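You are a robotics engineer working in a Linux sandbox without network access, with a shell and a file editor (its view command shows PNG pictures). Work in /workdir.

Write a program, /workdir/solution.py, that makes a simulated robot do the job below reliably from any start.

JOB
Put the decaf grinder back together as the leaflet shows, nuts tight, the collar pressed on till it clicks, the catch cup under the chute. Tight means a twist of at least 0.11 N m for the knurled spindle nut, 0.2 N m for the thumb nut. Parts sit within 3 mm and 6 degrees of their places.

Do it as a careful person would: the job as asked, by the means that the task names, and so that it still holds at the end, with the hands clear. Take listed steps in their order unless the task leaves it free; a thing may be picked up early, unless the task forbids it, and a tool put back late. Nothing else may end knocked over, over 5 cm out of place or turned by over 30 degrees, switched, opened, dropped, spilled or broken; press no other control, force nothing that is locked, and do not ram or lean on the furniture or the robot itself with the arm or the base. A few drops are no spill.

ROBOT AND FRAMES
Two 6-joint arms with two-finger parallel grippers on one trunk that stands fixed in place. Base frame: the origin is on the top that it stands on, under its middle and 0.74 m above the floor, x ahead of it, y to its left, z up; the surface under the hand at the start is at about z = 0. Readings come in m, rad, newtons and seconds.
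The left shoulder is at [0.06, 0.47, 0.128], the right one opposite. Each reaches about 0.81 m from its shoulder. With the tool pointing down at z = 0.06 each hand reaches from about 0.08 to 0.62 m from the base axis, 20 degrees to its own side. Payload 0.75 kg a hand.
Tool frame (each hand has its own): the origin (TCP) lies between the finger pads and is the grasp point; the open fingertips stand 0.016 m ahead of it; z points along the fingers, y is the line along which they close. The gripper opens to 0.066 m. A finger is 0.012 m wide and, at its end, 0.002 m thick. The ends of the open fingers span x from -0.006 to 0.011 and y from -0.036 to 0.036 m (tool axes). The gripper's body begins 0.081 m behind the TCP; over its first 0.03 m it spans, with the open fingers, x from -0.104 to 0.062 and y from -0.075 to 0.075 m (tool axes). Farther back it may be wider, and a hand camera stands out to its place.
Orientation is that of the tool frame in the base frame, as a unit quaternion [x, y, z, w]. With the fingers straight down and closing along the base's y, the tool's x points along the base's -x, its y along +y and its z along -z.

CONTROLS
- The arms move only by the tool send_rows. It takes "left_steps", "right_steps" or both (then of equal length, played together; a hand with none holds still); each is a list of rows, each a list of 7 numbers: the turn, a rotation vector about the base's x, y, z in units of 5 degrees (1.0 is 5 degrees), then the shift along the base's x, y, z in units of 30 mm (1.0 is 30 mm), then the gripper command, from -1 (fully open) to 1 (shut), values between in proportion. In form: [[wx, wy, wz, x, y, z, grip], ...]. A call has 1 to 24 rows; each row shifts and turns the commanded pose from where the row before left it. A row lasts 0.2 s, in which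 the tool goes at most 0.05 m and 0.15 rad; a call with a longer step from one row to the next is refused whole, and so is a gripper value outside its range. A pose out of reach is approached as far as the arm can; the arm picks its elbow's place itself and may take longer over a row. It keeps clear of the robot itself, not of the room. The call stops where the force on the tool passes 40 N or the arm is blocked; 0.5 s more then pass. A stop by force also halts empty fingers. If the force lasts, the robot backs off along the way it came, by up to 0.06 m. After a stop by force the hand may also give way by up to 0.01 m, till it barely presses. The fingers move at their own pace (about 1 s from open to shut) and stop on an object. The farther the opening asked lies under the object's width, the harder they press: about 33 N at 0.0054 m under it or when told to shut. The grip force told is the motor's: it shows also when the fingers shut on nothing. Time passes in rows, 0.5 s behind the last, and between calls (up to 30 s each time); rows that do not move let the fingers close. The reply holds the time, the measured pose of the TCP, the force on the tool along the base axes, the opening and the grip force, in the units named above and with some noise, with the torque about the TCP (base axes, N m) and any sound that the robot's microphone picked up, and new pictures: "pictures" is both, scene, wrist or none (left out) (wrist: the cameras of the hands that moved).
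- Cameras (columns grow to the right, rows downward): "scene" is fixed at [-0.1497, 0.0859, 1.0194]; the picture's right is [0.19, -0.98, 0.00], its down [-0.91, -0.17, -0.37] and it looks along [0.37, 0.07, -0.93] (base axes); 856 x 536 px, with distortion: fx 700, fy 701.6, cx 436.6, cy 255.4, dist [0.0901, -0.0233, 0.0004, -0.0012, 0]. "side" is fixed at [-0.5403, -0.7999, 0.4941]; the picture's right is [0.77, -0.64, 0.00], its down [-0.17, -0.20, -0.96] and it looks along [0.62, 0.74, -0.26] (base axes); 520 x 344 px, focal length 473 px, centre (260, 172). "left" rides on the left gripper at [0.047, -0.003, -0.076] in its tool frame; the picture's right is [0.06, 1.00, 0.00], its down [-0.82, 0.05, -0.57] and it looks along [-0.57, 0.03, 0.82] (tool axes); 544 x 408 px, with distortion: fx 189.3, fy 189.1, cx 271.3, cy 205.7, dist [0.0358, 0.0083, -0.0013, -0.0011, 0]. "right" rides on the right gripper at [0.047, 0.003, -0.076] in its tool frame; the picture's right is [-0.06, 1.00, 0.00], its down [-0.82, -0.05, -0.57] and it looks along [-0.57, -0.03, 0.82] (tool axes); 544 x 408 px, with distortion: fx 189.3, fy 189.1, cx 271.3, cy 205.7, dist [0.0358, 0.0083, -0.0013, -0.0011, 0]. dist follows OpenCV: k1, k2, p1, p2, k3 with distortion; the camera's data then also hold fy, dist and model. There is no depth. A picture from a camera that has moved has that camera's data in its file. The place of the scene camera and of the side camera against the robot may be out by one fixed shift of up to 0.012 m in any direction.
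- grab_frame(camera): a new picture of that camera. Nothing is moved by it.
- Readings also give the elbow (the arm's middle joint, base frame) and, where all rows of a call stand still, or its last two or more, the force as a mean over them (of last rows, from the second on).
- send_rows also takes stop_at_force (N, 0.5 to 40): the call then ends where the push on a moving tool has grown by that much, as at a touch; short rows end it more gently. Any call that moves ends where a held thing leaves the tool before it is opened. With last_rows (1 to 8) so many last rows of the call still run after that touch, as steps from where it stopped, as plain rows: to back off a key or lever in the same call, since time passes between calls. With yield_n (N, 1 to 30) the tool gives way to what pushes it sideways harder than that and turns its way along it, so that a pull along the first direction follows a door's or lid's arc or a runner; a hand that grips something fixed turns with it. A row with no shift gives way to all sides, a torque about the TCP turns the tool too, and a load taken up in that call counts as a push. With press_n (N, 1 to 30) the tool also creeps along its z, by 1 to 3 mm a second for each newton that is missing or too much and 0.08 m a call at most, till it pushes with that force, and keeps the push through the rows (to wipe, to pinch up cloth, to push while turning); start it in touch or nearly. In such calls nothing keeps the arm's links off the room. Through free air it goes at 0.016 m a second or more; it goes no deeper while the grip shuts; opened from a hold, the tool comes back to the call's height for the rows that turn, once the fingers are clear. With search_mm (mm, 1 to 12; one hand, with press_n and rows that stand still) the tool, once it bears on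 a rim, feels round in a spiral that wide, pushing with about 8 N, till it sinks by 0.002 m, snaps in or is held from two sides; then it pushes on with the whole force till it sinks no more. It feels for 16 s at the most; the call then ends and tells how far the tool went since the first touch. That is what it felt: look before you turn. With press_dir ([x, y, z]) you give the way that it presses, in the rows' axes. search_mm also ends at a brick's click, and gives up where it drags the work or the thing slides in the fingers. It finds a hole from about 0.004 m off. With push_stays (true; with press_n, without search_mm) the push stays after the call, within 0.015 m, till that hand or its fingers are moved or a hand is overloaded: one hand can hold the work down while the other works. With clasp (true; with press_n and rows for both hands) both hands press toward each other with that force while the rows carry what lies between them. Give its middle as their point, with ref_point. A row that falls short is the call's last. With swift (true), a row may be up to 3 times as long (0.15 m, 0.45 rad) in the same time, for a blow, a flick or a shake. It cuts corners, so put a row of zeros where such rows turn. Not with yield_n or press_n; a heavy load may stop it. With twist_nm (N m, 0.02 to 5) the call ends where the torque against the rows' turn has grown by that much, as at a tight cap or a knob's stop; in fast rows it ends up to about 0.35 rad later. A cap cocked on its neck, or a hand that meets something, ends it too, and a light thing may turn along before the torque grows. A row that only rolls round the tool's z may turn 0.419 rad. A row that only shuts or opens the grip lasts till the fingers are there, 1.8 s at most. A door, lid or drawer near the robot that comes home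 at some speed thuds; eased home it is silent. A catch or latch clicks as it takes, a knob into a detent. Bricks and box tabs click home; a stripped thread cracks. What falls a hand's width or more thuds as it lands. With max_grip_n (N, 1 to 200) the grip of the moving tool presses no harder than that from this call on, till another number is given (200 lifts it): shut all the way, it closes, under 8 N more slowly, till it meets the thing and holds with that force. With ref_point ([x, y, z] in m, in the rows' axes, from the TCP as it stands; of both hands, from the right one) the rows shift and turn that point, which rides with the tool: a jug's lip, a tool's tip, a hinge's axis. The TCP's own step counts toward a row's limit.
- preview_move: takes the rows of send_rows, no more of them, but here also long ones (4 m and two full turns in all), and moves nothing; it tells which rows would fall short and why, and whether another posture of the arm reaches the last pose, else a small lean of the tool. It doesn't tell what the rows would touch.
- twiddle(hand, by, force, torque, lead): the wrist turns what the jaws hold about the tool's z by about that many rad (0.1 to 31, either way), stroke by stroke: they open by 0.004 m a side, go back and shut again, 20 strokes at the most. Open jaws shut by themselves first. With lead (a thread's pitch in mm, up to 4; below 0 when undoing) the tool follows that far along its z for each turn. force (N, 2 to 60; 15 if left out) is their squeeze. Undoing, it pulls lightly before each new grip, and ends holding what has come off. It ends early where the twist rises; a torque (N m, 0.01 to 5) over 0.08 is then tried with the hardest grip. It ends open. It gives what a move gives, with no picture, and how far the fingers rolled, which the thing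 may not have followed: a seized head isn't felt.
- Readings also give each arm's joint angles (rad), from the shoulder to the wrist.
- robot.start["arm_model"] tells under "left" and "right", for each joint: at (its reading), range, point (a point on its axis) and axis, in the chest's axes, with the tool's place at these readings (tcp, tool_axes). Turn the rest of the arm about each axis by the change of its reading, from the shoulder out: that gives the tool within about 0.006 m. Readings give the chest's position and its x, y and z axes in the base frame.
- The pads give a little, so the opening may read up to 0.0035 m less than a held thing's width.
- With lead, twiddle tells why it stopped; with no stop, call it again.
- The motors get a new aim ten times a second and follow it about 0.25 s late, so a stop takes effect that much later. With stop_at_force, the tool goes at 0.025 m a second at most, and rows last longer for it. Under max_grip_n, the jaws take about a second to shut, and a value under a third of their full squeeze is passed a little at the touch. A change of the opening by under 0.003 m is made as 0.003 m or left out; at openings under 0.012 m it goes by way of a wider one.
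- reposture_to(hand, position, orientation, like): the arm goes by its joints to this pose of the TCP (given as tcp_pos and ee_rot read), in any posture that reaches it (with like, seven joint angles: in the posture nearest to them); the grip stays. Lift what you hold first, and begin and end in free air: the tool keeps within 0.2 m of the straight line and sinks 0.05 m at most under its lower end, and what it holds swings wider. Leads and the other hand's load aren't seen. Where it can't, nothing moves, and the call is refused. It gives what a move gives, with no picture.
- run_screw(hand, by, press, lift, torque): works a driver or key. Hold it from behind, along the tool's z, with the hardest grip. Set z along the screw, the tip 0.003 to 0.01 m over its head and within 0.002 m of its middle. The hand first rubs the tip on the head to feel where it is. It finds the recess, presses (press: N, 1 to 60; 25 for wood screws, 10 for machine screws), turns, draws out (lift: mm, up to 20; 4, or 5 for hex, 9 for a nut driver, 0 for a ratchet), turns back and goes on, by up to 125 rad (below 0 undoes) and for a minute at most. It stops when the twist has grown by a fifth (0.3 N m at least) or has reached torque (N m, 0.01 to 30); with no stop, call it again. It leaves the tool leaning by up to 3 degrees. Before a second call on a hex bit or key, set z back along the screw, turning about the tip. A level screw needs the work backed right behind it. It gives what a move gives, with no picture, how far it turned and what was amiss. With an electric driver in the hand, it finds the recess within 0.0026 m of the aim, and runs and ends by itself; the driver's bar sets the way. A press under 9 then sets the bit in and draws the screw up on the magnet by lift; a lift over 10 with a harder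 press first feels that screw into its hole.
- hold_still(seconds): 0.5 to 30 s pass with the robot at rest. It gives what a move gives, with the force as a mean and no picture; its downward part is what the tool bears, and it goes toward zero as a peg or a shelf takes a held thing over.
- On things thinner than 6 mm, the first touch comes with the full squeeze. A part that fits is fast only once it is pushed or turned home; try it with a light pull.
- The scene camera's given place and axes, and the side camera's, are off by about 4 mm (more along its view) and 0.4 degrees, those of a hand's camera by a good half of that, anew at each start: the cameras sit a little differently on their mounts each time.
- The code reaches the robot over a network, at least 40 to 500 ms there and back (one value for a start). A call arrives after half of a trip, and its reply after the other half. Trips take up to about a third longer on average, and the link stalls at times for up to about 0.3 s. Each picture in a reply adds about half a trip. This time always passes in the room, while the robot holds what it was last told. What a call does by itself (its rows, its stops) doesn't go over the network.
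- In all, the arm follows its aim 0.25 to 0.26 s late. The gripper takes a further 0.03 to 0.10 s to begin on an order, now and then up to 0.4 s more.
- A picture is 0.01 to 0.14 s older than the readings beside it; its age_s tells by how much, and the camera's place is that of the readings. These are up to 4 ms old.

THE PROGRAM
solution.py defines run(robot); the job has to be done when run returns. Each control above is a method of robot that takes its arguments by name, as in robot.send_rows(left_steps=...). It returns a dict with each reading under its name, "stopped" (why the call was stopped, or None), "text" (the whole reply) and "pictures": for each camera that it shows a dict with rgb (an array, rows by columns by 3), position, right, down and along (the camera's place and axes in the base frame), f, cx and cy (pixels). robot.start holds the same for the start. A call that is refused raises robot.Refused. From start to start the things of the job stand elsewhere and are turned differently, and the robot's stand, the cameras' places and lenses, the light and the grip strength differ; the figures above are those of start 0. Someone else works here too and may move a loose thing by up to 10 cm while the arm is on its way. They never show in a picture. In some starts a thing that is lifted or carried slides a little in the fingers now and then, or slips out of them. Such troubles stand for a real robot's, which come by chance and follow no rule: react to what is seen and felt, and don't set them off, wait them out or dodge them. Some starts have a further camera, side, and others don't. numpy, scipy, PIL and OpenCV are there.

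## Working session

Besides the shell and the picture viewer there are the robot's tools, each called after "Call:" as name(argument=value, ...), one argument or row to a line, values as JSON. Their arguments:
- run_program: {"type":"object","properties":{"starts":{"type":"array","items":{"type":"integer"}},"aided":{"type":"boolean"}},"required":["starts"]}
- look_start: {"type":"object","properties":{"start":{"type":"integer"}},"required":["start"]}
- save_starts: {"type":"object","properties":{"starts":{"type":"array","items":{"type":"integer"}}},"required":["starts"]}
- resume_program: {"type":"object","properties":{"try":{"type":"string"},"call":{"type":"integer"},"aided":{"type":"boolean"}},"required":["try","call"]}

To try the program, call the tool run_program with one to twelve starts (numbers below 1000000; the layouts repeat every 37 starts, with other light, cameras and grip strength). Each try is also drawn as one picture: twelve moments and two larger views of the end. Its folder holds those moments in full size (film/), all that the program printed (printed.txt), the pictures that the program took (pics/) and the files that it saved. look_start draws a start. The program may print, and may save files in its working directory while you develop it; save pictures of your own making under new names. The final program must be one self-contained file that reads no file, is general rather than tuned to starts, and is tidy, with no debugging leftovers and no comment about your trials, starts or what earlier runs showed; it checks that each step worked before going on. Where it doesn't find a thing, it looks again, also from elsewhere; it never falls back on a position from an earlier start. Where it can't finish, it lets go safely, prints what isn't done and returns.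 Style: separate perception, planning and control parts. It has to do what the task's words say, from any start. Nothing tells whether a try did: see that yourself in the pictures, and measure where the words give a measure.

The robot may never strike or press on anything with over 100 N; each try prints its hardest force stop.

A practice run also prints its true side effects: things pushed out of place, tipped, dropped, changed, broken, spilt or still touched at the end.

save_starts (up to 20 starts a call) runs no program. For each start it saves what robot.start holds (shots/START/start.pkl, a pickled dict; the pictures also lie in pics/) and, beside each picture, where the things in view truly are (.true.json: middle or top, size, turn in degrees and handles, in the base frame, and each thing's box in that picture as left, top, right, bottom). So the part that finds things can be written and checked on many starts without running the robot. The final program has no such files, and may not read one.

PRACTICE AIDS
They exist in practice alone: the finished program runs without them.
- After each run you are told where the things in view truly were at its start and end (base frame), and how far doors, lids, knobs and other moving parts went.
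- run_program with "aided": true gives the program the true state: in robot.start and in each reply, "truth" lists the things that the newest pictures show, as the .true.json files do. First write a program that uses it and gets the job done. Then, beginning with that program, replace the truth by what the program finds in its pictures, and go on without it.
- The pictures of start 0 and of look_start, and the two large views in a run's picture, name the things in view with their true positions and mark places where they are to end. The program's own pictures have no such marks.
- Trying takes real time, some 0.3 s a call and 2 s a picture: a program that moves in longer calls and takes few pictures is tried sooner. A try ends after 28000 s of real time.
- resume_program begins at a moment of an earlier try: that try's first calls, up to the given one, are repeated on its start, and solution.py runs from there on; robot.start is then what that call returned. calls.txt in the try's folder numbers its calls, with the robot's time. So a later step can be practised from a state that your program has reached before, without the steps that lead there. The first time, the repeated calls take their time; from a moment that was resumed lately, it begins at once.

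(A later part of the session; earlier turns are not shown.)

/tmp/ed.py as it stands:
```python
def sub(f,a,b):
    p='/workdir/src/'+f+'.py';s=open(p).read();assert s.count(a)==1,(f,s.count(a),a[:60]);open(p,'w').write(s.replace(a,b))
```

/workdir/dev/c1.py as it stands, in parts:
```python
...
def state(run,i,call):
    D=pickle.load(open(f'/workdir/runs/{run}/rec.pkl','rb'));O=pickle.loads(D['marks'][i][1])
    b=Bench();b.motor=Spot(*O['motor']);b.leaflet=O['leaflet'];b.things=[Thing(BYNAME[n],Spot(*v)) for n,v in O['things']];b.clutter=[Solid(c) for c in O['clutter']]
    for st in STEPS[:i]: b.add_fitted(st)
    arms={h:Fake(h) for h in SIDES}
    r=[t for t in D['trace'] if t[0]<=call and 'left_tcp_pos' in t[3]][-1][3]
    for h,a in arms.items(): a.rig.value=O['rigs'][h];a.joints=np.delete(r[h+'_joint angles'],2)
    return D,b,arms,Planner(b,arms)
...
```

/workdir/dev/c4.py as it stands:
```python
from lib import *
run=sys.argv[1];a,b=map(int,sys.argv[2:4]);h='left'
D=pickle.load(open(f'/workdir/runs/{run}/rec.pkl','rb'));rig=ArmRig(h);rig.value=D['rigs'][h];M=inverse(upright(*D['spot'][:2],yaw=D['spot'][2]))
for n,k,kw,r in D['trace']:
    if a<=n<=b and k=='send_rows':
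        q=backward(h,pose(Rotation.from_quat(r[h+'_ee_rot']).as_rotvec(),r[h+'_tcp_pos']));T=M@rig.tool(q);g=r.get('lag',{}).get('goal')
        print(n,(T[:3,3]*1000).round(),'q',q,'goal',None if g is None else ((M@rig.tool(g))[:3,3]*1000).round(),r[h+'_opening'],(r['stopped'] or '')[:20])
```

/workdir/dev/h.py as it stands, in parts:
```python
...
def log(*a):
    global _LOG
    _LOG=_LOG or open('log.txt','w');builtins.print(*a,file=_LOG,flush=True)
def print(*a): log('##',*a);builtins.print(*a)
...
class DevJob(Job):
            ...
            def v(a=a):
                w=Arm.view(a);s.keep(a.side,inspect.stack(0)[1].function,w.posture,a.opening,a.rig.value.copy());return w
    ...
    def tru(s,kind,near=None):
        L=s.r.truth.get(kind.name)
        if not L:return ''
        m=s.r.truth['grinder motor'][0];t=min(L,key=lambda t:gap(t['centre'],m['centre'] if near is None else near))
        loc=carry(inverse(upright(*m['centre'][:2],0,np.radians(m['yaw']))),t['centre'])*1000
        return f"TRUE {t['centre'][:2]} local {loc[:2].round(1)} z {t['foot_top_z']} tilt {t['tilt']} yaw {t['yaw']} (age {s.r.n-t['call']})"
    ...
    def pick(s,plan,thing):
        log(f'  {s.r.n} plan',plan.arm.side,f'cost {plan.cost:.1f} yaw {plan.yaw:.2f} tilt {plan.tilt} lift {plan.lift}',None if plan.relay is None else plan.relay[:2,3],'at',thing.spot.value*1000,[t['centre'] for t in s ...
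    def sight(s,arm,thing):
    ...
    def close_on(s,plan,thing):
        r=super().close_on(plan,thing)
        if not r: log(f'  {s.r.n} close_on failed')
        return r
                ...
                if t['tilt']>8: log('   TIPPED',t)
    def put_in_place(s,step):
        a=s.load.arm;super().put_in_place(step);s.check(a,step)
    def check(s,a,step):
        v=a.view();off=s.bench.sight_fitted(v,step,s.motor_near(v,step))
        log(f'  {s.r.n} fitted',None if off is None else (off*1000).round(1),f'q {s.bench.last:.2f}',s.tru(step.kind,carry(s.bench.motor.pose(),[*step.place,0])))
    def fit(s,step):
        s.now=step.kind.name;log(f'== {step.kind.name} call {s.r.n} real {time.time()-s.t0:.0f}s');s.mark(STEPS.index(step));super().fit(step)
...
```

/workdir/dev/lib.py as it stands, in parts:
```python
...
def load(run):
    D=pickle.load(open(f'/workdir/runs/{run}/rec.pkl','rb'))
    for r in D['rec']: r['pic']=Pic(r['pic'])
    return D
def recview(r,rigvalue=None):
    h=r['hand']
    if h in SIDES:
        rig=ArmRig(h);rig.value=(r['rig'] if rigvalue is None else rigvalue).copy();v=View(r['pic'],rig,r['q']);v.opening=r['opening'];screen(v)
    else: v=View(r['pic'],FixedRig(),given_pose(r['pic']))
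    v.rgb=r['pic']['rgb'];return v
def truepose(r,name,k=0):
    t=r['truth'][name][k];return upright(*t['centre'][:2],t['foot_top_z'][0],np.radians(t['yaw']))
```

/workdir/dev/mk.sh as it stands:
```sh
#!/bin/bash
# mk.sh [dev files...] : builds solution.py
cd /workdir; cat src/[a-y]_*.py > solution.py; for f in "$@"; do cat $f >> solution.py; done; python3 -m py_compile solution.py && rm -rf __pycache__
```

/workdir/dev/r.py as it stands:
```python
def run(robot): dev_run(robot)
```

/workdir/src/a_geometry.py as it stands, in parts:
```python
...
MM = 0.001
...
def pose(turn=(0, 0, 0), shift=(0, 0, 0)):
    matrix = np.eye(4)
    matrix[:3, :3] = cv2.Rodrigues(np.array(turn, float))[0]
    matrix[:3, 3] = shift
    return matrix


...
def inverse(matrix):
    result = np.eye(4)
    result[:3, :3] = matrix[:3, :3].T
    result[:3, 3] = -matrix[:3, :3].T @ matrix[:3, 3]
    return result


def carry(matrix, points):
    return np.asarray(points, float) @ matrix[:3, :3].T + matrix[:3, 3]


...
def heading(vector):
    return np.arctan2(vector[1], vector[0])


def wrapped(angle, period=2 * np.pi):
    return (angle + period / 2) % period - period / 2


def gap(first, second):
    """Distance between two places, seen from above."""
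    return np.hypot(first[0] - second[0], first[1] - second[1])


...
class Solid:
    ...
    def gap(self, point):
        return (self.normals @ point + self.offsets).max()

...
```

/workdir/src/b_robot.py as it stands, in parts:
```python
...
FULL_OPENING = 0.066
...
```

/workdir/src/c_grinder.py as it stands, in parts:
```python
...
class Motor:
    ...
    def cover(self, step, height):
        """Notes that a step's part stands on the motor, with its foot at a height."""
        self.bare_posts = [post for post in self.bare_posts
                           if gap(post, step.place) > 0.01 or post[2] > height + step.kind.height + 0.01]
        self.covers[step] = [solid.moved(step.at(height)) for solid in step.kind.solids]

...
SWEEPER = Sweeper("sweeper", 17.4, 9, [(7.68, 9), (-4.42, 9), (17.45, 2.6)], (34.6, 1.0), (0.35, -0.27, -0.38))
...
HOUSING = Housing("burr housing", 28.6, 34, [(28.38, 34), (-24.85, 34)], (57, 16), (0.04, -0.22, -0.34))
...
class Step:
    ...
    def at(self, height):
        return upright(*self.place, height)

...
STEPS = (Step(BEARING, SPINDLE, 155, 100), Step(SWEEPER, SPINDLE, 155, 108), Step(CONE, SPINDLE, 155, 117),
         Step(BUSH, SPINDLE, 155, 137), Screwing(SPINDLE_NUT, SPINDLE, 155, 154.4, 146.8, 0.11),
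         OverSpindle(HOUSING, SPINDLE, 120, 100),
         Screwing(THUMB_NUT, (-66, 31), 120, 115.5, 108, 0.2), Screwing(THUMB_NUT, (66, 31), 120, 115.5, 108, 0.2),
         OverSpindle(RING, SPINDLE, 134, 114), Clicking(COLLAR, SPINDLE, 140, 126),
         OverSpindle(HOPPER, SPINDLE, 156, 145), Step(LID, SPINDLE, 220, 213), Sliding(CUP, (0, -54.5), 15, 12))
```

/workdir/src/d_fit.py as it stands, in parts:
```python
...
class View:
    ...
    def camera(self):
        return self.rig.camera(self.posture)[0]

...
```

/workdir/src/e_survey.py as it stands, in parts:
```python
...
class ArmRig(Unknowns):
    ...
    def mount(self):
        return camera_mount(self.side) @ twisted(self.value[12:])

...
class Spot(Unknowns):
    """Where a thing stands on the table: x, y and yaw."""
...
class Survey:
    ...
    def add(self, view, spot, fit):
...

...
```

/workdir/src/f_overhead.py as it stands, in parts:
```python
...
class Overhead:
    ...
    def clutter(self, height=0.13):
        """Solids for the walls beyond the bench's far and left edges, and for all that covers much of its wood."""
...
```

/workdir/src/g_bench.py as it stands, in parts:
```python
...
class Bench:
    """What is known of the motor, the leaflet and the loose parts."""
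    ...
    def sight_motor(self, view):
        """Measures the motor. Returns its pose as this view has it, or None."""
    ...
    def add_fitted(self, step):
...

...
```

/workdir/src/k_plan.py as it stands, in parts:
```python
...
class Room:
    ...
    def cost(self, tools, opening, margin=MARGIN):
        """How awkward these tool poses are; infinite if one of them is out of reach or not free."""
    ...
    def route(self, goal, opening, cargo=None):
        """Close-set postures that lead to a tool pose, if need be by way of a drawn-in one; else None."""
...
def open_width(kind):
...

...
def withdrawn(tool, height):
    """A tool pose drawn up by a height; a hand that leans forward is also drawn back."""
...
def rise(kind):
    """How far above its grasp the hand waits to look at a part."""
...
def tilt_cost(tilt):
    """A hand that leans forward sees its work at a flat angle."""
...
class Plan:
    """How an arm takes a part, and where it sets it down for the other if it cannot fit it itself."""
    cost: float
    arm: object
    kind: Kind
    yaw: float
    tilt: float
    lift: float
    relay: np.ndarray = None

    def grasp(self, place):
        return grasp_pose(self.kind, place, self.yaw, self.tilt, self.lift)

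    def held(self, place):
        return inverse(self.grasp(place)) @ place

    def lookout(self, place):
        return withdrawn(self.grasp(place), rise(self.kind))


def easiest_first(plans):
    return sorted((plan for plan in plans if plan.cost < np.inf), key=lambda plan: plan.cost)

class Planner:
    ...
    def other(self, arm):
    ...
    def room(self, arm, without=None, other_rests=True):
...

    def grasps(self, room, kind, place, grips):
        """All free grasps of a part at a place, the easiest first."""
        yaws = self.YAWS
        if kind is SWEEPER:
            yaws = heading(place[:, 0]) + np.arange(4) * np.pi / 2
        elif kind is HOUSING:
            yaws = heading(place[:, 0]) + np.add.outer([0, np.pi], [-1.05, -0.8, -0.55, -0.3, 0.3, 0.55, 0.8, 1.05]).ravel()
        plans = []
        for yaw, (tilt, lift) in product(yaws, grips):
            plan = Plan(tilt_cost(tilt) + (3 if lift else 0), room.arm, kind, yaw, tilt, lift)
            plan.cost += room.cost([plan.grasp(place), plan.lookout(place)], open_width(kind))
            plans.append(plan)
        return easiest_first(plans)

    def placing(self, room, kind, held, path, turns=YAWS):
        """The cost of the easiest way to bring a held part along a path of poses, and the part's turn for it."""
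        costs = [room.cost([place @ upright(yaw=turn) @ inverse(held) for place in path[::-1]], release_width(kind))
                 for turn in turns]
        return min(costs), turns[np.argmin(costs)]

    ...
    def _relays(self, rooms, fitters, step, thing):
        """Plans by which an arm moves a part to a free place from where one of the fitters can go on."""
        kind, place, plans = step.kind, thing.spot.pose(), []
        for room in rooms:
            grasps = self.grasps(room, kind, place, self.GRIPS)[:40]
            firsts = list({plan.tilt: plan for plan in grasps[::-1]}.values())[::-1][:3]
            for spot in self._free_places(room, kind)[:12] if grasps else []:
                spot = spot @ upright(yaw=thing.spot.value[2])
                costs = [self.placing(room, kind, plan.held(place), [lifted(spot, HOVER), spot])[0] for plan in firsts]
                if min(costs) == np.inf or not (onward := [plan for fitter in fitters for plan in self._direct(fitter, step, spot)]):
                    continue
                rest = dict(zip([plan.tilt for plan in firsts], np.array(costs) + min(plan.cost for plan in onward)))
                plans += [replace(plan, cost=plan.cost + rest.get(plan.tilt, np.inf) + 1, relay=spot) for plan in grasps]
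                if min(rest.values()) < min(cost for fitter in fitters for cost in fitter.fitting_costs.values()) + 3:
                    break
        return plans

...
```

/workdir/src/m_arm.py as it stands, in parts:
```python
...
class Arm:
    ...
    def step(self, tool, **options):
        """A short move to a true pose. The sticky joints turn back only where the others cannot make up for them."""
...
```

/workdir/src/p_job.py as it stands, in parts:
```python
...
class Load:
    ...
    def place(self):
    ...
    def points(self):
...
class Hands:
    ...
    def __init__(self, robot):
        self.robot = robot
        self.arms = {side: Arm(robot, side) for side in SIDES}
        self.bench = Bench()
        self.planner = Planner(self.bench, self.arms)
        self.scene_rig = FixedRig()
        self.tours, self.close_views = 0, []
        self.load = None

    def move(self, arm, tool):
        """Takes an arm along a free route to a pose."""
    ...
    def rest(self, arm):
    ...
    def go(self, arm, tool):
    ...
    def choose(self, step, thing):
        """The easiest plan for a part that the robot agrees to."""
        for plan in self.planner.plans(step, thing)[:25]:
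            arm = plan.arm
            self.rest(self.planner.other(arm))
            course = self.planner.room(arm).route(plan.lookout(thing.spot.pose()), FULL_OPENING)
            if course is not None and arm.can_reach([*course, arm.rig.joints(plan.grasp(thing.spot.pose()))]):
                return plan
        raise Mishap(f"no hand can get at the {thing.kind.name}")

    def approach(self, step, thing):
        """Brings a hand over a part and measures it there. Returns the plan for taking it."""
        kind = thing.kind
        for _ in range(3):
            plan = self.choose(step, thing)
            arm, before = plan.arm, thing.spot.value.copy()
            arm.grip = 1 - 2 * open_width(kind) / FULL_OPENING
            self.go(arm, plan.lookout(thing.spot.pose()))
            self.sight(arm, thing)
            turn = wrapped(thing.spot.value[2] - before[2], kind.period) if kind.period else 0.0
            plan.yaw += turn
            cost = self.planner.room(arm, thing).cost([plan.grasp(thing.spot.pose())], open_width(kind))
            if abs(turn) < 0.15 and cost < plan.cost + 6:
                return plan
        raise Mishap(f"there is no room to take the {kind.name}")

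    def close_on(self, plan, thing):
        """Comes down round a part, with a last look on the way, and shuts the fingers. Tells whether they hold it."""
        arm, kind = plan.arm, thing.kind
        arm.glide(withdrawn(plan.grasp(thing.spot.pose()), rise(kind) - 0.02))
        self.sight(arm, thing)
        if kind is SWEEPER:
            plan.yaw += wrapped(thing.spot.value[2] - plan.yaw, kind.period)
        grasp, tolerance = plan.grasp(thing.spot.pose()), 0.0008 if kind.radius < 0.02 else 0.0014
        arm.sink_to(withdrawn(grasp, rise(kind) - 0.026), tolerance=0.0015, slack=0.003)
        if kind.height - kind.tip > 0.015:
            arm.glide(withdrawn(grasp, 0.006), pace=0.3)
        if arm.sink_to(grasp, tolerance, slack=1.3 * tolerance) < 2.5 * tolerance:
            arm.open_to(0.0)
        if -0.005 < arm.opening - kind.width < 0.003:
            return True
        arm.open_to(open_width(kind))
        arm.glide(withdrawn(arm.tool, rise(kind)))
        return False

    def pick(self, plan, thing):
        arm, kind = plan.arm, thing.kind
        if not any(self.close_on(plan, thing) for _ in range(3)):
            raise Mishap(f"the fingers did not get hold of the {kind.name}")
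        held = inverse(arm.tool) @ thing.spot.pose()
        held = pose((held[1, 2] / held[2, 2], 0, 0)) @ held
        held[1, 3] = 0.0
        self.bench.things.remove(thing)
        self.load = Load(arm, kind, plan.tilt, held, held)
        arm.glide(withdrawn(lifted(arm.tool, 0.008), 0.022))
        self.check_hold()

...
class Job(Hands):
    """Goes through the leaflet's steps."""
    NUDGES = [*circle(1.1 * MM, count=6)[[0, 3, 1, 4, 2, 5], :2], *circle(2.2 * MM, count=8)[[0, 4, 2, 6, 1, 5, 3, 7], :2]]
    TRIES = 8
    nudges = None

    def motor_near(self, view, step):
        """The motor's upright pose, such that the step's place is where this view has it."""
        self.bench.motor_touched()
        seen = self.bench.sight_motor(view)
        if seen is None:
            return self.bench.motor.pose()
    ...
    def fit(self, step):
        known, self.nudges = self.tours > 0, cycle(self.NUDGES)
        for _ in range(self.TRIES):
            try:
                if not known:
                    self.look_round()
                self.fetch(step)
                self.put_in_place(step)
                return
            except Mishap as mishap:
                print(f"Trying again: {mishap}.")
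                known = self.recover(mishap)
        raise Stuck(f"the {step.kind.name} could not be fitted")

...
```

```bash
cd /tmp && cat > e2.py <<'E'
from ed import sub
sub('k_plan','''    lift: float
    relay: np.ndarray = None
''','''    lift: float
    skew: float = 0.0
    relay: np.ndarray = None
''')
sub('k_plan','''    """How an arm takes a part, and where it sets it down for the other if it cannot fit it itself."""''','''    """How an arm takes a part, and where it sets it down first if it cannot fit it as it is taken.

    skew: the angle between the fingers and the sweeper's vanes.
    """''')
sub('k_plan','''    def lookout(self, place):
        return withdrawn(self.grasp(place), rise(self.kind))
''','''    def lookout(self, place):
        return withdrawn(self.grasp(place), rise(self.kind))

    def resembles(self, other):
        return self.arm is other.arm and abs(wrapped(self.yaw - other.yaw)) < 0.4 and abs(self.tilt - other.tilt) < 0.15
''')
a=open('/workdir/src/k_plan.py').read();old=a[a.index('    def grasps(self'):a.index('    def placing(')]
sub('k_plan',old,'''    def grasps(self, room, kind, place, grips, firm=True):
        """All free grasps of a part at a place, the easiest first. A firm one takes the sweeper at its vanes' ends."""
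        yaws = self.YAWS
        if kind is SWEEPER:
            yaws = heading(place[:, 0]) + (self.YAWS[::6] if firm else self.YAWS)
        elif kind is HOUSING:
            yaws = heading(place[:, 0]) + np.add.outer([0, np.pi], np.outer([-1, 1], [0.3, 0.55, 0.8, 1.05])).ravel()
        plans = []
        for yaw, (tilt, lift) in product(yaws, grips):
            skew = round(wrapped(yaw - heading(place[:, 0]), kind.period), 3) if kind is SWEEPER else 0.0
            plan = Plan(tilt_cost(tilt) + 3 * bool(lift) + 4 * bool(skew), room.arm, kind, yaw, tilt, lift, skew)
            plan.cost += room.cost([plan.grasp(place), plan.lookout(place)], open_width(kind))
            plans.append(replace(plan, lift=-0.7 * MM) if skew else plan)
        return easiest_first(plans)

''')
sub('k_plan','self.grasps(room, kind, place, self.GRIPS)[:40]','self.grasps(room, kind, place, self.GRIPS, firm=False)[:40]')
sub('p_job','plan.yaw += wrapped(thing.spot.value[2] - plan.yaw, kind.period)','plan.yaw += wrapped(thing.spot.value[2] + plan.skew - plan.yaw, kind.period)')
sub('p_job','''        """The easiest plan for a part that the robot agrees to."""
        for plan in self.planner.plans(step, thing)[:25]:
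            arm = plan.arm
            self.rest(self.planner.other(arm))
''','''        """The easiest plan for a part that the robot agrees to, and if possible none that has failed before."""
        plans = self.planner.plans(step, thing)
        plans.sort(key=lambda plan: plan.cost + 5 * sum(map(plan.resembles, self.failed)))
        refused = []
        for plan in plans:
            arm = plan.arm
            if len(refused) > 30 or (arm, plan.yaw, plan.tilt, plan.lift) in refused:
                continue
            refused.append((arm, plan.yaw, plan.tilt, plan.lift))
            self.rest(self.planner.other(arm))
            arm.grip = 1 - 2 * open_width(plan.kind) / FULL_OPENING
''')
sub('p_job','''            arm.grip = 1 - 2 * open_width(kind) / FULL_OPENING
            self.go(arm, plan.lookout''','''            self.go(arm, plan.lookout''')
sub('p_job','''route(plan.lookout(thing.spot.pose()), FULL_OPENING)''','''route(plan.lookout(thing.spot.pose()), max(arm.opening, open_width(plan.kind)))''')
sub('p_job','''        if not any(self.close_on(plan, thing) for _ in range(3)):
''','''        if not any(self.close_on(plan, thing) for _ in range(3)):
            self.failed.append(plan)
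''')
sub('p_job','''        self.load = None

    def move(''','''        self.load, self.failed = None, []

    def move(''')
sub('p_job','''known, self.nudges = self.tours > 0, cycle(self.NUDGES)''','''known, self.nudges, self.failed = self.tours > 0, cycle(self.NUDGES), []''')
sub('p_job','TRIES = 8','TRIES = 7')
E
python3 e2.py && cd /workdir/dev && python3 - <<'E'
s=open('h.py').read()
a=s.index('    def put_in_place');b=s.index('    def fit(s,step)')
s=s[:a]+'''    def put_in_place(s,step):
        super().put_in_place(step);log(f'  {s.r.n} fitted',s.tru(step.kind,carry(s.bench.motor.pose(),[*step.place,0])))
'''+s[b:]
s=s.replace("lift {plan.lift}'","lift {plan.lift} skew {plan.skew}'")
open('h.py','w').write(s)
E
export OMP_NUM_THREADS=1 OPENBLAS_NUM_THREADS=1; cat > c6.py <<'E'
from lib import *
# motor fit with landmarks on recorded views
for run in sys.argv[1:]:
    D=load(run);out={}
    for r in D['rec']:
        if r['fitted']<5 or not r['tag'].startswith(('look_at_load','<lambda>')) or r['hand']!='left': continue
        st=STEPS[r['fitted']];b=Bench();v=recview(r)
        if r['held'] is not None:
            if gap(v.camera[:3,3],r['motor'])>.16: continue
            v.screens+=[(s,inverse(v.rig.mount())@r['held']) for s in st.kind.solids]
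        else: b.shape.cover(st,st.seat+.004)
        for s in STEPS[:r['fitted']]: b.add_fitted(s)
        v.rig.guess=v.rig.value.copy();v.rig.spread=v.rig.spread*.05
        T=truepose(r,'grinder motor');b.motor=Spot(*T[:2,3],heading(T[:,0]),.002,.015);seen=b.sight_motor(v);e=st.at(st.entry)[:3,3]
        out.setdefault((r['fitted'],r['held'] is None),[]).append([b.last[0],*((carry(seen,e)-carry(T,e))*1000 if seen is not None else [np.nan]*3)])
    print(run,' | '.join(f"{k[0]}{'r'*k[1]} q{np.min(np.array(v)[:,0]):.2f} sd{np.nanstd(np.array(v)[:,1:],0).max():.1f}" for k,v in out.items()))
E
(timeout 500 python3 p1.py 12 18 25 21 22 23 24 26 > /tmp/pa.txt 2>&1 & timeout 500 python3 c6.py 031_start13 031_start35 031_start15 030_start2 031_start9 > /tmp/pb.txt 2>&1; wait; cat /tmp/pa.txt /tmp/pb.txt)
```

```text
12 [0.33 0.28] 97 l1 l18 l1 l2t2 l5t2>l1 l0 l1 l5t-4>l1 l1 l0 l2t-4 l0 l3t-6 19s
18 [0.32 0.12] -93 l1 l10t-6^>l1 l1 l1 l1 l0 r3>l1 r3>l1 r3t-4>l1 l2t-2 l1t2 r2>l1 r3t-6 23s
25 [0.34 0.22] -91 l1 l9t-2^>l1 l1 ? l1 l0 l1 l4t-2>l1 r2>l1 l2t-4 l2t4 l1t2 r5t-6>l2t-3 35s
21 [0.4  0.19] -85 l2t2 l1 l2t-2 l1 l1 l0 r4>l2 r4>l2 l1 l0 l3t-6 l1t2 l2t-3 23s
22 [0.31 0.13] -5 l1 l1 l1 l1 l1 l0 r3>l1 r3t2>l1 l1t2 l2t-4 r3t4>l1t2 r2>l1t2 r2t-3 29s
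23 [0.4  0.17] -92 l1 l2t-2 l1 l3t-2 l1 l0 l1 l2 l1 r8t6>l0 l1t2 l2t2 l2t-3 20s
24 [0.39 0.16] -104 l1 l3t-4 l1 l1 l1 l0 l1 r4t2>l1 l3t4 l3t-6 r9t8>l1t-2 l1t2 r3>l2t-3 34s
26 [0.31 0.17] -92 l2 l2t-2 l1 l1 l1 l0 l1 r3>l1 l3t2 l1t-2 l0 r5t-6>l0 l2t-4 22s
031_start13 5 q0.97 sd0.2 | 6 q0.88 sd0.1 | 6r q0.68 sd0.8 | 7 q0.68 sd0.1 | 7r q0.82 sd0.7
031_start35 5 q0.75 sd0.8 | 6 q0.79 sd0.1 | 6r q0.69 sd0.1 | 7 q0.59 sd0.2 | 7r q0.81 sd0.5
031_start15 5 q0.85 sd0.1 | 6 q0.69 sd0.2 | 6r q0.56 sd0.5
030_start2 5 q0.97 sd0.4 | 6 q0.81 sd0.1 | 6r q0.78 sd0.6 | 7 q0.77 sd0.0 | 7r q0.77 sd0.0 | 8 q0.77 sd0.1 | 9 q0.83 sd0.1 | 10 q0.92 sd0.0 | 11 q0.81 sd0.2 | 12 q0.87 sd0.5
031_start9 5 q0.93 sd0.1 | 6 q0.79 sd0.1 | 6r q0.64 sd0.6 | 7 q0.78 sd0.1 | 7r q0.96 sd0.7 | 8 q0.87 sd0.6 | 9 q0.86 sd0.1 | 10 q0.82 sd0.1 | 11 q0.66 sd0.2
```

```bash
cd /workdir && dev/mk.sh dev/h.py dev/r.py
```

```text
(no output)
```

Call:
run_program(
  starts=[49,62,50,52,53,72],
  aided=true,
)

```text
start 49: the program ran to its end; ended at 1251 s after 923 calls; force stops 0; side effects: none; picture: runs/033_start49/film.png
truly, at the start (base frame, m): grinder motor middle [0.333, 0.283, 0.078], turned 97.0 degrees; brass bearing middle [0.328, 0.459, 0.004], turned -133.0 degrees; sweeper middle [0.193, 0.408, 0.005], turned 164.0 degrees; cone burr middle [0.324, 0.541, 0.01], turned 134.0 degrees; red bush middle [0.197, 0.193, 0.005], turned -176.0 degrees; burr housing middle [0.195, 0.602, 0.017], turned 19.0 degrees; ring burr middle [0.131, 0.02, 0.014], turned 163.0 degrees; bean hopper middle [0.407, -0.013, 0.038], turned -153.0 degrees; knobbed lid middle [0.124, 0.146, 0.014], turned -142.0 degrees; catch cup middle [0.323, -0.126, 0.029], turned 44.0 degrees; knurled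 spindle nut middle [0.152, 0.34, 0.006], turned -71.0 degrees; thumb nut middle [0.311, -0.006, 0.007], turned -109.0 degrees; thumb nut middle [0.52, 0.074, 0.007], turned 166.0 degrees; grind collar middle [0.305, 0.093, 0.015], turned -56.0 degrees; tap handle middle [0.285, -0.33, 0.07], turned 90.0 degrees; tap handle middle [0.345, -0.33, 0.07], turned 90.0 degrees
truly, at the end (base frame, m): grinder motor middle [0.332, 0.283, 0.078], turned 97.0 degrees; brass bearing middle [0.302, 0.279, 0.104], turned 129.0 degrees; sweeper middle [0.302, 0.279, 0.112], turned 138.0 degrees; cone burr middle [0.302, 0.279, 0.127], turned 72.0 degrees; red bush middle [0.302, 0.279, 0.141], turned 145.0 degrees; burr housing middle [0.302, 0.279, 0.117], turned -83.0 degrees; ring burr middle [0.303, 0.278, 0.128], turned 116.0 degrees; bean hopper middle [0.302, 0.279, 0.183], turned -31.0 degrees; knobbed lid middle [0.303, 0.28, 0.227], turned -110.0 degrees; catch cup middle [0.39, 0.292, 0.041], turned -69.0 degrees; knurled spindle nut middle [0.302, 0.279, 0.153], turned 51.0 degrees; thumb nut middle [0.31, 0.214, 0.115], turned 4.0 degrees; thumb nut middle [0.293, 0.344, 0.115], turned -89.0 degrees; grind collar middle [0.302, 0.279, 0.141], turned -34.0 degrees; tap handle middle [0.225, -0.33, 0.07], turned 90.0 degrees; tap handle middle [0.285, -0.33, 0.07], turned 90.0 degrees
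Trying again: the knobbed lid is not where it was seen.
Trying again: the knobbed lid has slid in the fingers.
Trying again: the knobbed lid has slid in the fingers.
fitted 13
calls 923 real 1708s

start 62: the program ran to its end; ended at 696 s after 338 calls; force stops 0; side effects: none; picture: runs/033_start62/film.png
truly, at the start (base frame, m): grinder motor middle [0.34, 0.217, 0.078], turned -91.0 degrees; brass bearing middle [0.23, 0.371, 0.004], turned 120.0 degrees; sweeper middle [0.191, 0.472, 0.005], turned 157.0 degrees; cone burr middle [0.249, 0.013, 0.01], turned 72.0 degrees; red bush middle [0.111, 0.612, 0.005], turned 102.0 degrees; burr housing middle [0.368, 0.441, 0.017], turned -42.0 degrees; ring burr middle [0.224, -0.218, 0.014], turned 124.0 degrees; bean hopper middle [0.453, -0.02, 0.038], turned 83.0 degrees; knobbed lid middle [0.254, -0.071, 0.014], turned 174.0 degrees; catch cup middle [0.562, -0.05, 0.029], turned 38.0 degrees; knurled spindle nut middle [0.251, 0.423, 0.006], turned -152.0 degrees; thumb nut middle [0.132, 0.183, 0.007], turned 136.0 degrees; thumb nut middle [0.121, 0.02, 0.007], turned 74.0 degrees; grind collar middle [0.088, -0.081, 0.015], turned 155.0 degrees; grinder leaflet middle [0.573, 0.298, 0.133], turned -87.0 degrees; tap handle middle [0.345, -0.38, 0.07], turned 90.0 degrees
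truly, at the end (base frame, m): grinder motor middle [0.34, 0.217, 0.078], turned -91.0 degrees; brass bearing middle [0.372, 0.217, 0.104], turned 62.0 degrees; sweeper middle [0.191, 0.472, 0.005], turned 157.0 degrees; cone burr middle [0.249, 0.013, 0.01], turned 72.0 degrees; red bush middle [0.111, 0.612, 0.005], turned 102.0 degrees; burr housing middle [0.368, 0.441, 0.017], turned -42.0 degrees; ring burr middle [0.224, -0.218, 0.014], turned 124.0 degrees; bean hopper middle [0.453, -0.02, 0.038], turned 83.0 degrees; knobbed lid middle [0.254, -0.071, 0.014], turned 174.0 degrees; catch cup middle [0.562, -0.05, 0.029], turned 38.0 degrees; knurled spindle nut middle [0.251, 0.423, 0.006], turned -152.0 degrees; thumb nut middle [0.132, 0.183, 0.007], turned 136.0 degrees; thumb nut middle [0.121, 0.02, 0.007], turned 74.0 degrees; grind collar middle [0.088, -0.081, 0.015], turned 155.0 degrees; tap handle middle [0.225, -0.38, 0.07], turned 90.0 degrees; tap handle middle [0.285, -0.38, 0.07], turned 90.0 degrees
Trying again: no hand can get at the sweeper.
Trying again: no hand can get at the sweeper.
Trying again: no hand can get at the sweeper.
Trying again: no hand can get at the sweeper.
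Trying again: no hand can get at the sweeper.
Trying again: no hand can get at the sweeper.
Trying again: no hand can get at the sweeper.
Stopped: the sweeper could not be fitted
fitted 1
calls 338 real 576s

start 50: the program ran to its end; ended at 1701 s after 1118 calls; force stops 0; side effects: none; picture: runs/033_start50/film.png
truly, at the start (base frame, m): grinder motor middle [0.365, 0.067, 0.078], turned -92.0 degrees; brass bearing middle [0.403, 0.382, 0.004], turned -14.0 degrees; sweeper middle [0.148, 0.155, 0.005], turned -56.0 degrees; cone burr middle [0.441, 0.516, 0.01], turned -64.0 degrees; red bush middle [0.349, 0.406, 0.005], turned -153.0 degrees; burr housing middle [0.409, 0.277, 0.017], turned 156.0 degrees; ring burr middle [0.413, -0.233, 0.014], turned -131.0 degrees; bean hopper middle [0.206, -0.066, 0.038], turned 139.0 degrees; knobbed lid middle [0.451, -0.146, 0.014], turned -23.0 degrees; catch cup middle [0.208, 0.067, 0.029], turned 8.0 degrees; knurled spindle nut middle [0.37, 0.456, 0.006], turned 128.0 degrees; thumb nut middle [0.245, 0.269, 0.007], turned -142.0 degrees; thumb nut middle [0.188, 0.213, 0.007], turned 166.0 degrees; grind collar middle [0.222, -0.173, 0.015], turned 5.0 degrees; grinder leaflet middle [0.615, 0.191, 0.133], turned -90.0 degrees
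truly, at the end (base frame, m): grinder motor middle [0.365, 0.069, 0.078], turned -93.0 degrees; cone burr middle [0.395, 0.067, 0.127], turned -136.0 degrees; burr housing middle [0.396, 0.068, 0.117], turned 87.0 degrees; ring burr middle [0.395, 0.068, 0.128], turned -13.0 degrees; bean hopper middle [0.395, 0.068, 0.183], turned 160.0 degrees; knobbed lid middle [0.395, 0.068, 0.227], turned 79.0 degrees; catch cup middle [0.31, 0.073, 0.041], turned -101.0 degrees; knurled spindle nut middle [0.396, 0.067, 0.153], turned 124.0 degrees; thumb nut middle [0.399, 0.133, 0.115], turned -30.0 degrees; thumb nut middle [0.392, 0.002, 0.115], turned -144.0 degrees; grind collar middle [0.396, 0.068, 0.141], turned 91.0 degrees; tap handle middle [0.275, -0.48, 0.07], turned 90.0 degrees; tap handle middle [0.335, -0.48, 0.07], turned 90.0 degrees; tap handle middle [0.395, -0.48, 0.07], turned 90.0 degrees; tap lever middle [0.275, -0.54, 0.037], turned -90.0 degrees; drying rack middle [0.335, -0.51, 0.019], turned -90.0 degrees
Trying again: the brass bearing has slid in the fingers.
Trying again: a part has slipped out of the right hand.
fitted 13
calls 1118 real 2297s

start 52: the program ran to its end; ended at 1345 s after 734 calls; force stops 0; side effects: none; picture: runs/033_start52/film.png
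truly, at the start (base frame, m): grinder motor middle [0.391, 0.074, 0.078], turned 108.0 degrees; brass bearing middle [0.317, 0.424, 0.004], turned 42.0 degrees; sweeper middle [0.357, 0.299, 0.005], turned -45.0 degrees; cone burr middle [0.103, 0.276, 0.01], turned 23.0 degrees; red bush middle [0.192, 0.312, 0.005], turned 72.0 degrees; burr housing middle [0.477, 0.349, 0.017], turned 93.0 degrees; ring burr middle [0.203, 0.115, 0.014], turned -45.0 degrees; bean hopper middle [0.34, -0.11, 0.038], turned -65.0 degrees; knobbed lid middle [0.136, -0.075, 0.014], turned -38.0 degrees; catch cup middle [0.521, -0.185, 0.029], turned 164.0 degrees; knurled spindle nut middle [0.375, 0.439, 0.006], turned 40.0 degrees; thumb nut middle [0.103, 0.116, 0.007], turned -112.0 degrees; thumb nut middle [0.449, -0.159, 0.007], turned -153.0 degrees; grind collar middle [0.227, -0.056, 0.015], turned -2.0 degrees; grinder leaflet middle [0.629, 0.234, 0.133], turned -91.0 degrees; tap handle middle [0.335, -0.43, 0.07], turned 90.0 degrees
truly, at the end (base frame, m): grinder motor middle [0.391, 0.074, 0.078], turned 108.0 degrees; sweeper middle [0.361, 0.064, 0.112], turned -57.0 degrees; cone burr middle [0.362, 0.064, 0.127], turned 41.0 degrees; red bush middle [0.362, 0.064, 0.141], turned 59.0 degrees; burr housing middle [0.361, 0.065, 0.117], turned 108.0 degrees; ring burr middle [0.203, 0.115, 0.014], turned -45.0 degrees; bean hopper middle [0.34, -0.11, 0.038], turned -65.0 degrees; knobbed lid middle [0.136, -0.075, 0.014], turned -38.0 degrees; catch cup middle [0.521, -0.185, 0.029], turned 164.0 degrees; knurled spindle nut middle [0.362, 0.064, 0.153], turned 24.0 degrees; thumb nut middle [0.382, 0.002, 0.116], turned -13.0 degrees; thumb nut middle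 [0.449, -0.159, 0.007], turned -153.0 degrees; grind collar middle [0.227, -0.056, 0.015], turned -2.0 degrees; tap handle middle [0.275, -0.43, 0.07], turned 90.0 degrees; tap handle middle [0.335, -0.43, 0.07], turned 90.0 degrees; tap handle middle [0.395, -0.43, 0.07], turned 90.0 degrees
Trying again: the brass bearing has slid in the fingers.
Trying again: the brass bearing has slid in the fingers.
Trying again: the brass bearing has slid in the fingers.
Trying again: the brass bearing has slid in the fingers.
Stopped: the fingers do not find the thumb nut on its post
fitted 6
calls 734 real 1599s

start 53: the program ran to its end; ended at 1885 s after 1011 calls; force stops 0; side effects: none; picture: runs/033_start53/film.png
truly, at the start (base frame, m): grinder motor middle [0.202, 0.055, 0.078], turned -88.0 degrees; brass bearing middle [0.314, 0.293, 0.004], turned 11.0 degrees; sweeper middle [0.372, 0.24, 0.005], turned 145.0 degrees; cone burr middle [0.307, 0.232, 0.01], turned -105.0 degrees; red bush middle [0.254, 0.309, 0.005], turned 78.0 degrees; burr housing middle [0.368, 0.098, 0.017], turned 91.0 degrees; ring burr middle [0.475, 0.023, 0.014], turned -16.0 degrees; bean hopper middle [0.636, 0.021, 0.038], turned -139.0 degrees; knobbed lid middle [0.533, -0.117, 0.014], turned -14.0 degrees; catch cup middle [0.325, -0.197, 0.029], turned 2.0 degrees; knurled spindle nut middle [0.262, 0.436, 0.006], turned -151.0 degrees; thumb nut middle [0.434, 0.147, 0.007], turned 109.0 degrees; thumb nut middle [0.201, -0.137, 0.007], turned 18.0 degrees; grind collar middle [0.107, -0.122, 0.015], turned -14.0 degrees; grinder leaflet middle [0.606, 0.305, 0.133], turned -93.0 degrees; tap handle middle [0.335, -0.48, 0.07], turned 90.0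 degrees
truly, at the end (base frame, m): grinder motor middle [0.202, 0.058, 0.078], turned -87.0 degrees; red bush middle [0.233, 0.06, 0.141], turned 51.0 degrees; burr housing middle [0.232, 0.059, 0.117], turned 93.0 degrees; ring burr middle [0.233, 0.059, 0.128], turned -43.0 degrees; bean hopper middle [0.233, 0.059, 0.183], turned 14.0 degrees; knobbed lid middle [0.233, 0.059, 0.227], turned 110.0 degrees; catch cup middle [0.008, 0.333, 0.026], turned 135.0 degrees; knurled spindle nut middle [0.233, 0.059, 0.153], turned 180.0 degrees; thumb nut middle [0.23, 0.125, 0.115], turned -129.0 degrees; thumb nut middle [0.236, -0.007, 0.115], turned -179.0 degrees; grind collar middle [0.232, 0.059, 0.141], turned 50.0 degrees; tap handle middle [0.275, -0.48, 0.07], turned 90.0 degrees; tap handle middle [0.335, -0.48, 0.07], turned 90.0 degrees; tap handle middle [0.395, -0.48, 0.07], turned 90.0 degrees; tap lever middle [0.275, -0.54, 0.037], turned -90.0 degrees; drying rack middle [0.335, -0.51, 0.019], turned -90.0 degrees
Trying again: the catch cup is not where it was seen.
Trying again: the catch cup has slid in the fingers.
Trying again: a part has slipped out of the left hand.
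Trying again: the catch cup is not where it was seen.
Trying again: the catch cup is not to be seen.
Trying again: the catch cup is not where it was seen.
Trying again: the catch cup is not to be seen.
Stopped: the catch cup could not be fitted
fitted 12
calls 1011 real 2328s

start 72: the program ran to its end; ended at 1569 s after 874 calls; force stops 0; side effects: none; picture: runs/033_start72/film.png
truly, at the start (base frame, m): grinder motor middle [0.387, 0.097, 0.078], turned -93.0 degrees; brass bearing middle [0.155, 0.143, 0.004], turned -70.0 degrees; sweeper middle [0.321, 0.459, 0.005], turned -154.0 degrees; cone burr middle [0.253, -0.024, 0.01], turned -98.0 degrees; red bush middle [0.432, 0.239, 0.005], turned 92.0 degrees; burr housing middle [0.281, 0.317, 0.017], turned 172.0 degrees; ring burr middle [0.324, -0.105, 0.014], turned -175.0 degrees; bean hopper middle [0.41, -0.126, 0.038], turned 73.0 degrees; knobbed lid middle [0.139, -0.036, 0.014], turned 1.0 degrees; catch cup middle [0.152, 0.062, 0.029], turned 113.0 degrees; knurled spindle nut middle [0.168, 0.296, 0.006], turned -70.0 degrees; thumb nut middle [0.52, -0.217, 0.007], turned 36.0 degrees; thumb nut middle [0.588, 0.008, 0.007], turned 82.0 degrees; grind collar middle [0.306, -0.233, 0.015], turned 92.0 degrees; grinder leaflet middle [0.603, 0.31, 0.133], turned -89.0 degrees; tap handle middle [0.335, -0.48, 0.07], turned 90.0 degrees
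truly, at the end (base frame, m): grinder motor middle [0.39, 0.094, 0.078], turned -92.0 degrees; brass bearing middle [0.421, 0.092, 0.104], turned -79.0 degrees; sweeper middle [0.421, 0.092, 0.112], turned 133.0 degrees; cone burr middle [0.421, 0.093, 0.127], turned -62.0 degrees; burr housing middle [0.421, 0.092, 0.117], turned 88.0 degrees; ring burr middle [0.324, -0.105, 0.014], turned -175.0 degrees; bean hopper middle [0.41, -0.126, 0.038], turned 73.0 degrees; knobbed lid middle [0.139, -0.036, 0.014], turned 1.0 degrees; catch cup middle [0.152, 0.062, 0.029], turned 113.0 degrees; knurled spindle nut middle [0.421, 0.093, 0.153], turned -20.0 degrees; thumb nut middle [0.419, 0.027, 0.115], turned 124.0 degrees; thumb nut middle [0.423, 0.159, 0.115], turned -53.0 degrees; grind collar middle [0.306, -0.233, 0.015], turned 92.0 degrees; tap handle middle [0.275, -0.48, 0.07], turned 90.0 degrees; tap handle middle [0.335, -0.48, 0.07], turned 90.0 degrees; tap handle middle [0.395, -0.48, 0.07], turned 90.0 degrees
Trying again: the brass bearing has slid in the fingers.
Trying again: a part has slipped out of the right hand.
Stopped: the thumb nut does not get tight
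fitted 7
calls 874 real 2164s
```

```bash
cd /workdir/runs; grep -c preview 033_start62/log.txt; grep -m3 preview 033_start62/log.txt | cut -c1-150; echo; sed -n '/== thumb nut/,$p' 033_start52/log.txt | grep -v "load q" | cut -c1-100 | awk '/plan|engage|wring|##/ || NR%3==0' | tail -22; echo; sed -n '/== thumb nut/,$p' 033_start72/log.txt | grep -E "plan|engage|wring|stroke|##" | cut -c1-120 | tail -24
```

```text
0

  554 plan left cost 12.7 yaw -1.57 tilt 0.3 lift 0.0 skew 0.0 None at [ 99.94 115.45   0.  ] [[0.10
  564 motor q 0.54 share 0.55 moved [-1.3 -0.3  0.1 -0.2]
   579 engage True turned 1.4 arc [ 0.23 -2.17] 27s
   598 stroke 6.2 twist 0.01 False 20s
  618 motor q 0.58 share 0.48 moved [18.8  0.8 -1.4 -0.1]
   642 stroke 13.4 twist 0.01 False 22s
  661 motor q 0.66 share 0.44 moved [ 0.3 -0.  -0.1 -0. ]
   680 stroke 22.9 twist -0.04 False 18s
   699 stroke 27.7 twist -0.03 False 26s
  719 motor q 0.62 share 0.50 moved [ 3.2 -0.2 -0.6 -0. ]
## Stopped: the fingers do not find the thumb nut on its post
## fitted 6
## calls 734 real 1599s

   674 stroke 10.6 twist -0.06 False 26s
   684 stroke 13.4 twist -0.95 False 26s
   693 stroke 16.2 twist -0.04 False 25s
   702 stroke 18.9 twist -0.32 False 23s
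   728 stroke 21.7 twist -0.11 False 23s
   737 stroke 24.5 twist -0.05 False 27s
   744 stroke 27.3 twist -0.03 False 27s
   754 stroke 30.1 twist -0.24 False 20s
   763 stroke 32.8 twist -0.49 False 28s
   774 stroke 35.6 twist -0.09 True 34s
   776 wring [0.   0.23 0.24] 0.0247 8s
   786 stroke 38.4 twist -0.44 False 26s
   795 stroke 41.2 twist -0.33 False 20s
   804 stroke 44.0 twist -0.33 False 28s
   814 stroke 46.8 twist -0.23 False 27s
   823 stroke 49.5 twist -0.63 False 20s
   833 stroke 50.8 twist -0.04 True 20s
   835 wring [ 0.   -0.14 -0.13] 0.0205 7s
   854 stroke 51.7 twist 0.02 True 18s
   862 wring [ 0.    0.12  0.13  0.13  0.13  0.08  0.07 -0.    0.  ] 0.0247 31s
   872 stroke 54.7 twist -0.37 False 30s
## Stopped: the thumb nut does not get tight
## fitted 7
## calls 874 real 2164s
```

```bash
cd /workdir/runs && sed -n '/== brass/,/== sweeper/p' 033_start52/log.txt | grep -E "plan|lower|SLID|load" | cut -c1-95 | head -24; echo; sed -n '/== catch cup/,$p' 033_start53/log.txt | cut -c1-190 | head -16
```

```text
  47 plan left cost 1.8 yaw -0.26 tilt 0.2 lift 0.0 skew 0.0 None at [313.6  421.63   0.  ] [[0
  58 load q 0.78 0.78 px 0.5 [ -6. -20.   4.   0.   0.  -1.] 0.0207  
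  60 load q 1.00 0.97 px 0.5 [ -2. -15.  -9.   0.   0.  -1.] 0.0207  
  80 load q 0.43 0.57 px 3.3 [ 42. 178.  21.   5.  -1.  -5.] 0.0207 SLID TRUE [0.363, 0.064] lo
  83 load q 0.78 0.81 px 0.6 [ -1. -13. -10.  -0.   0.  -0.] 0.0207  
  96 plan left cost 1.8 yaw -1.05 tilt 0.2 lift 0.0 skew 0.0 None at [ 245.2   205.36 -243.3 ] 
  107 load q 0.79 0.77 px 0.2 [-13.  -9.  11.   0.  -0.  -0.] 0.0207  
  109 load q 0.99 0.99 px 0.2 [ -4.  -9. -16.   0.  -0.  -1.] 0.0207  
  125 load q 0.44 0.60 px 3.9 [129. 120. -11.   4.  -4.  -5.] 0.0207 SLID TRUE [0.362, 0.064] l
  128 load q 0.75 0.75 px 0.1 [  3.  -2. -15.   0.  -0.  -0.] 0.0207  
  141 plan left cost 1.8 yaw -1.05 tilt 0.2 lift 0.0 skew 0.0 None at [245.8  204.83 283.38] [[
  151 load q 0.83 0.81 px 0.2 [-16.   0.  17.   0.   0.   0.] 0.0207  
  153 load q 0.96 0.96 px 0.2 [ -1.  -5. -18.   0.  -0.  -0.] 0.0207  
  158 load q 1.00 1.00 px 0.1 [-14.  -5.  -4.   0.  -0.  -0.] 0.0207  
  158 lower False foot 156.1 goal 100.0 F [-1.   1.3  3.1]
  161 load q 0.94 0.92 px 0.2 [-13.  -6. -12.   0.  -0.  -0.] 0.0207  
  174 load q 1.00 1.00 px 0.1 [-10.  -6. -15.   0.  -0.  -0.] 0.0207  
  174 lower False foot 155.9 goal 100.0 F [ 1.7 -1.4  4.1]
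  194 load q 0.42 0.52 px 4.2 [264.  76.  42.   2.  -5.  -5.] 0.0202 SLID TRUE [0.362, 0.064] l
  197 load q 0.93 1.00 px 0.6 [76. 20.  5. -0.  1.  0.] 0.0202  
  210 plan left cost 1.8 yaw -1.05 tilt 0.2 lift 0.0 skew 0.0 None at [ 244.91  218.22 -289.75]
  220 load q 0.84 0.83 px 0.3 [-11.  -6.  17.  -0.   0.  -0.] 0.0202  
  222 load q 0.99 0.94 px 0.3 [ -1. -12. -31.   0.   0.  -0.] 0.0202  
  239 load q 0.43 0.53 px 3.5 [133. 134. -26.   4.  -4.  -5.] 0.0202 SLID TRUE [0.363, 0.064] l

== catch cup call 729 real 1489s
  733 sight q 0.04 [ 322. -194.    0.] [[0.307, -0.248, 0.029]]
## Trying again: the catch cup is not where it was seen.
  773 stock cup 0.52/4 1 of 1
  776 plan right cost 24.3 yaw 0.79 tilt 0.0 lift 0.0 skew 0.0 [ 0.32 -0.08] at [ 304.59 -244.3    -0.  ] [[0.307, -0.248, 0.029]]
  787 load q 0.76 0.81 px 1.2 [ 26. -30.  -1.   2.   2.  -2.] 0.0508  
  801 plan left cost 22.8 yaw -2.36 tilt 1.0 lift 0.012 skew 0.0 None at [315.9  -86.5  785.28] [[0.324, -0.086, 0.029]]
  812 load q 0.80 0.96 px 4.8 [ -0. -41.  -0.   3.  -0.   2.] 0.0499 SLID TRUE [0.117, 0.059] local [ -5.4 -84.8] z [0.115, 0.173] tilt 0 yaw 122.0 (age 0)
## Trying again: the catch cup has slid in the fingers.
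  818 load q 0.87 0.86 px 11.7 [-2.  2. -1.  3. -0.  6.] 0.0499  TRUE [0.286, 0.248] local [-185.3   93.8] z [0.021, 0.081] tilt 2 yaw 2.0 (age 0)
  830 plan left cost 21.0 yaw -2.88 tilt 1.0 lift 0.012 skew 0.0 None at [272.03 249.01  -3.63] [[0.283, 0.248, 0.029]]
   call 840 {'stopped in row 11 (left hand)': 'the held thing left the tool; the commanded pose is now the measured one'} stopped in row 11 (left hand): the held thing left the tool; the com
## Trying again: a part has slipped out of the left hand.
   SLIP [{'name': 'catch cup', 'centre': [0.02, 0.323, 0.026], 'size': [0.052, 0.052, 0.058], 'yaw': 135.0, 'tilt': 90, 'foot_top_z': [-0.006, 0.059], 'call': 842}]
  881 stock cup 0.20/484 1 of 1
   TIPPED {'name': 'catch cup', 'centre': [0.008, 0.333, 0.026], 'size': [0.052, 0.052, 0.058], 'yaw': 135.0, 'tilt': 90, 'foot_top_z': [-0.007, 0.059], 'call': 881}
```

```bash
cd /workdir/dev && export OMP_NUM_THREADS=1 OPENBLAS_NUM_THREADS=1 && python3 c4.py 033_start52 709 731 | cut -c1-110; cat > c7.py <<'E'
from c1 import *
D,b,arms,P=state('033_start62',1,75);th=[t for t in b.things if t.kind is SWEEPER][0];print(th.spot.value,[ (c.points.min(0),c.points.max(0)) for c in b.clutter[2:]])
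pl=P.plans(STEPS[1],th);print(len(pl),[(round(p.cost,1),round(p.yaw,2),p.tilt) for p in pl[:4]])
room=P.room(arms['left'],th);print(len(P.grasps(room,SWEEPER,th.spot.pose(),P.GRIPS,False)))
D=pickle.load(open('/workdir/runs/033_start72/rec.pkl','rb'))
print([(n,r['left_wrist_torque'][2]) for n,k,kw,r in D['trace'] if k=='send_rows' and n>640 and (kw.get('twist_nm') or n in(775,776,834,835) or 854<n<863)])
E
python3 c7.py
```

```text
709 [-64.  29. 133.] q [ 0.89  0.71  0.85  0.23  1.44 -1.33] goal None 0.035 
710 [-67.  34. 135.] q [ 1.09  0.83  0.61 -0.32  1.65  1.23] goal [-66.  34. 133.] 0.035 
712 [-64.  33. 129.] q [ 1.09  0.85  0.61 -0.32  1.66  1.24] goal [-66.  33. 132.] 0.035 
713 [-68.  33. 134.] q [ 1.09  0.85  0.58 -0.32  1.66  1.24] goal [-66.  33. 129.] 0.035 
714 [-64.  33. 127.] q [ 1.09  0.86  0.59 -0.32  1.68  1.23] goal [-66.  33. 132.] 0.035 
715 [-67.  32. 134.] q [ 1.09  0.87  0.55 -0.33  1.69  1.23] goal [-66.  33. 130.] 0.035 
716 [-63.  33. 125.] q [ 1.09  0.88  0.55 -0.32  1.71  1.23] goal [-66.  33. 132.] 0.035 
717 [-63.  33. 125.] q [ 1.09  0.88  0.55 -0.32  1.71  1.23] goal None 0.035 
718 [-63.  33. 125.] q [ 1.09  0.88  0.55 -0.32  1.71  1.23] goal [-63.  33. 125.] 0.035 
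720 [-67.  33. 128.] q [ 1.09  0.9   0.52 -0.33  1.71  1.22] goal [-66.  32. 130.] 0.035 
721 [-66.  32. 134.] q [ 1.09  0.9   0.49 -0.33  1.74  1.22] goal [-66.  32. 130.] 0.035 
722 [-66.  32. 128.] q [ 1.09  0.91  0.48 -0.32  1.74  1.22] goal [-66.  32. 132.] 0.035 
723 [-67.  31. 136.] q [ 1.08  0.92  0.45 -0.33  1.76  1.21] goal [-66.  32. 131.] 0.035 
724 [-63.  33. 125.] q [ 1.08  0.95  0.43 -0.32  1.79  1.2 ] goal [-66.  32. 133.] 0.035 
725 [-63.  33. 125.] q [ 1.09  0.95  0.43 -0.32  1.8   1.2 ] goal None 0.035 
726 [-65.  34. 125.] q [ 1.09  1.01  0.3  -0.32  1.87  1.19] goal [-63.  33. 125.] 0.035 
728 [-67.  33. 147.] q [ 1.09  1.    0.26 -0.33  1.87  1.18] goal [-67.  33. 132.] 0.035 
729 [-62.  35. 123.] q [ 1.09  1.01  0.32 -0.33  1.87  1.19] goal [-67.  33. 137.] 0.0353 
730 [-65.  32. 124.] q [ 1.08  1.02  0.28 -0.33  1.87  1.19] goal [-67.  33. 132.] 0.035 
731 [-64.  32. 124.] q [ 1.08  1.04  0.25 -0.33  1.89  1.18] goal None 0.035 
[0.18 0.47 0.  ] [(array([ 0.19, -0.5 ,  0.  ]), array([ 0.37, -0.35,  0.13]))]
0 []
0
[(643, 0.13), (656, 0.11), (665, 0.13), (674, 0.14), (684, 1.18), (693, 0.12), (702, 0.44), (728, 0.12), (737, 0.13), (744, 0.12), (754, 0.35), (763, 0.66), (772, 0.1), (773, -0.21), (775, 0.42), (776, 0.43), (786, 0.52), (795, 0.41), (804, 0.39), (814, 0.29), (823, 0.78), (832, 0.01), (834, 0.15), (835, 0.15), (853, -0.23), (855, 0.39), (856, 0.44), (857, 0.46), (858, 0.47), (859, 0.4), (860, 0.42), (861, 0.35), (862, 0.35), (872, 0.48)]
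```

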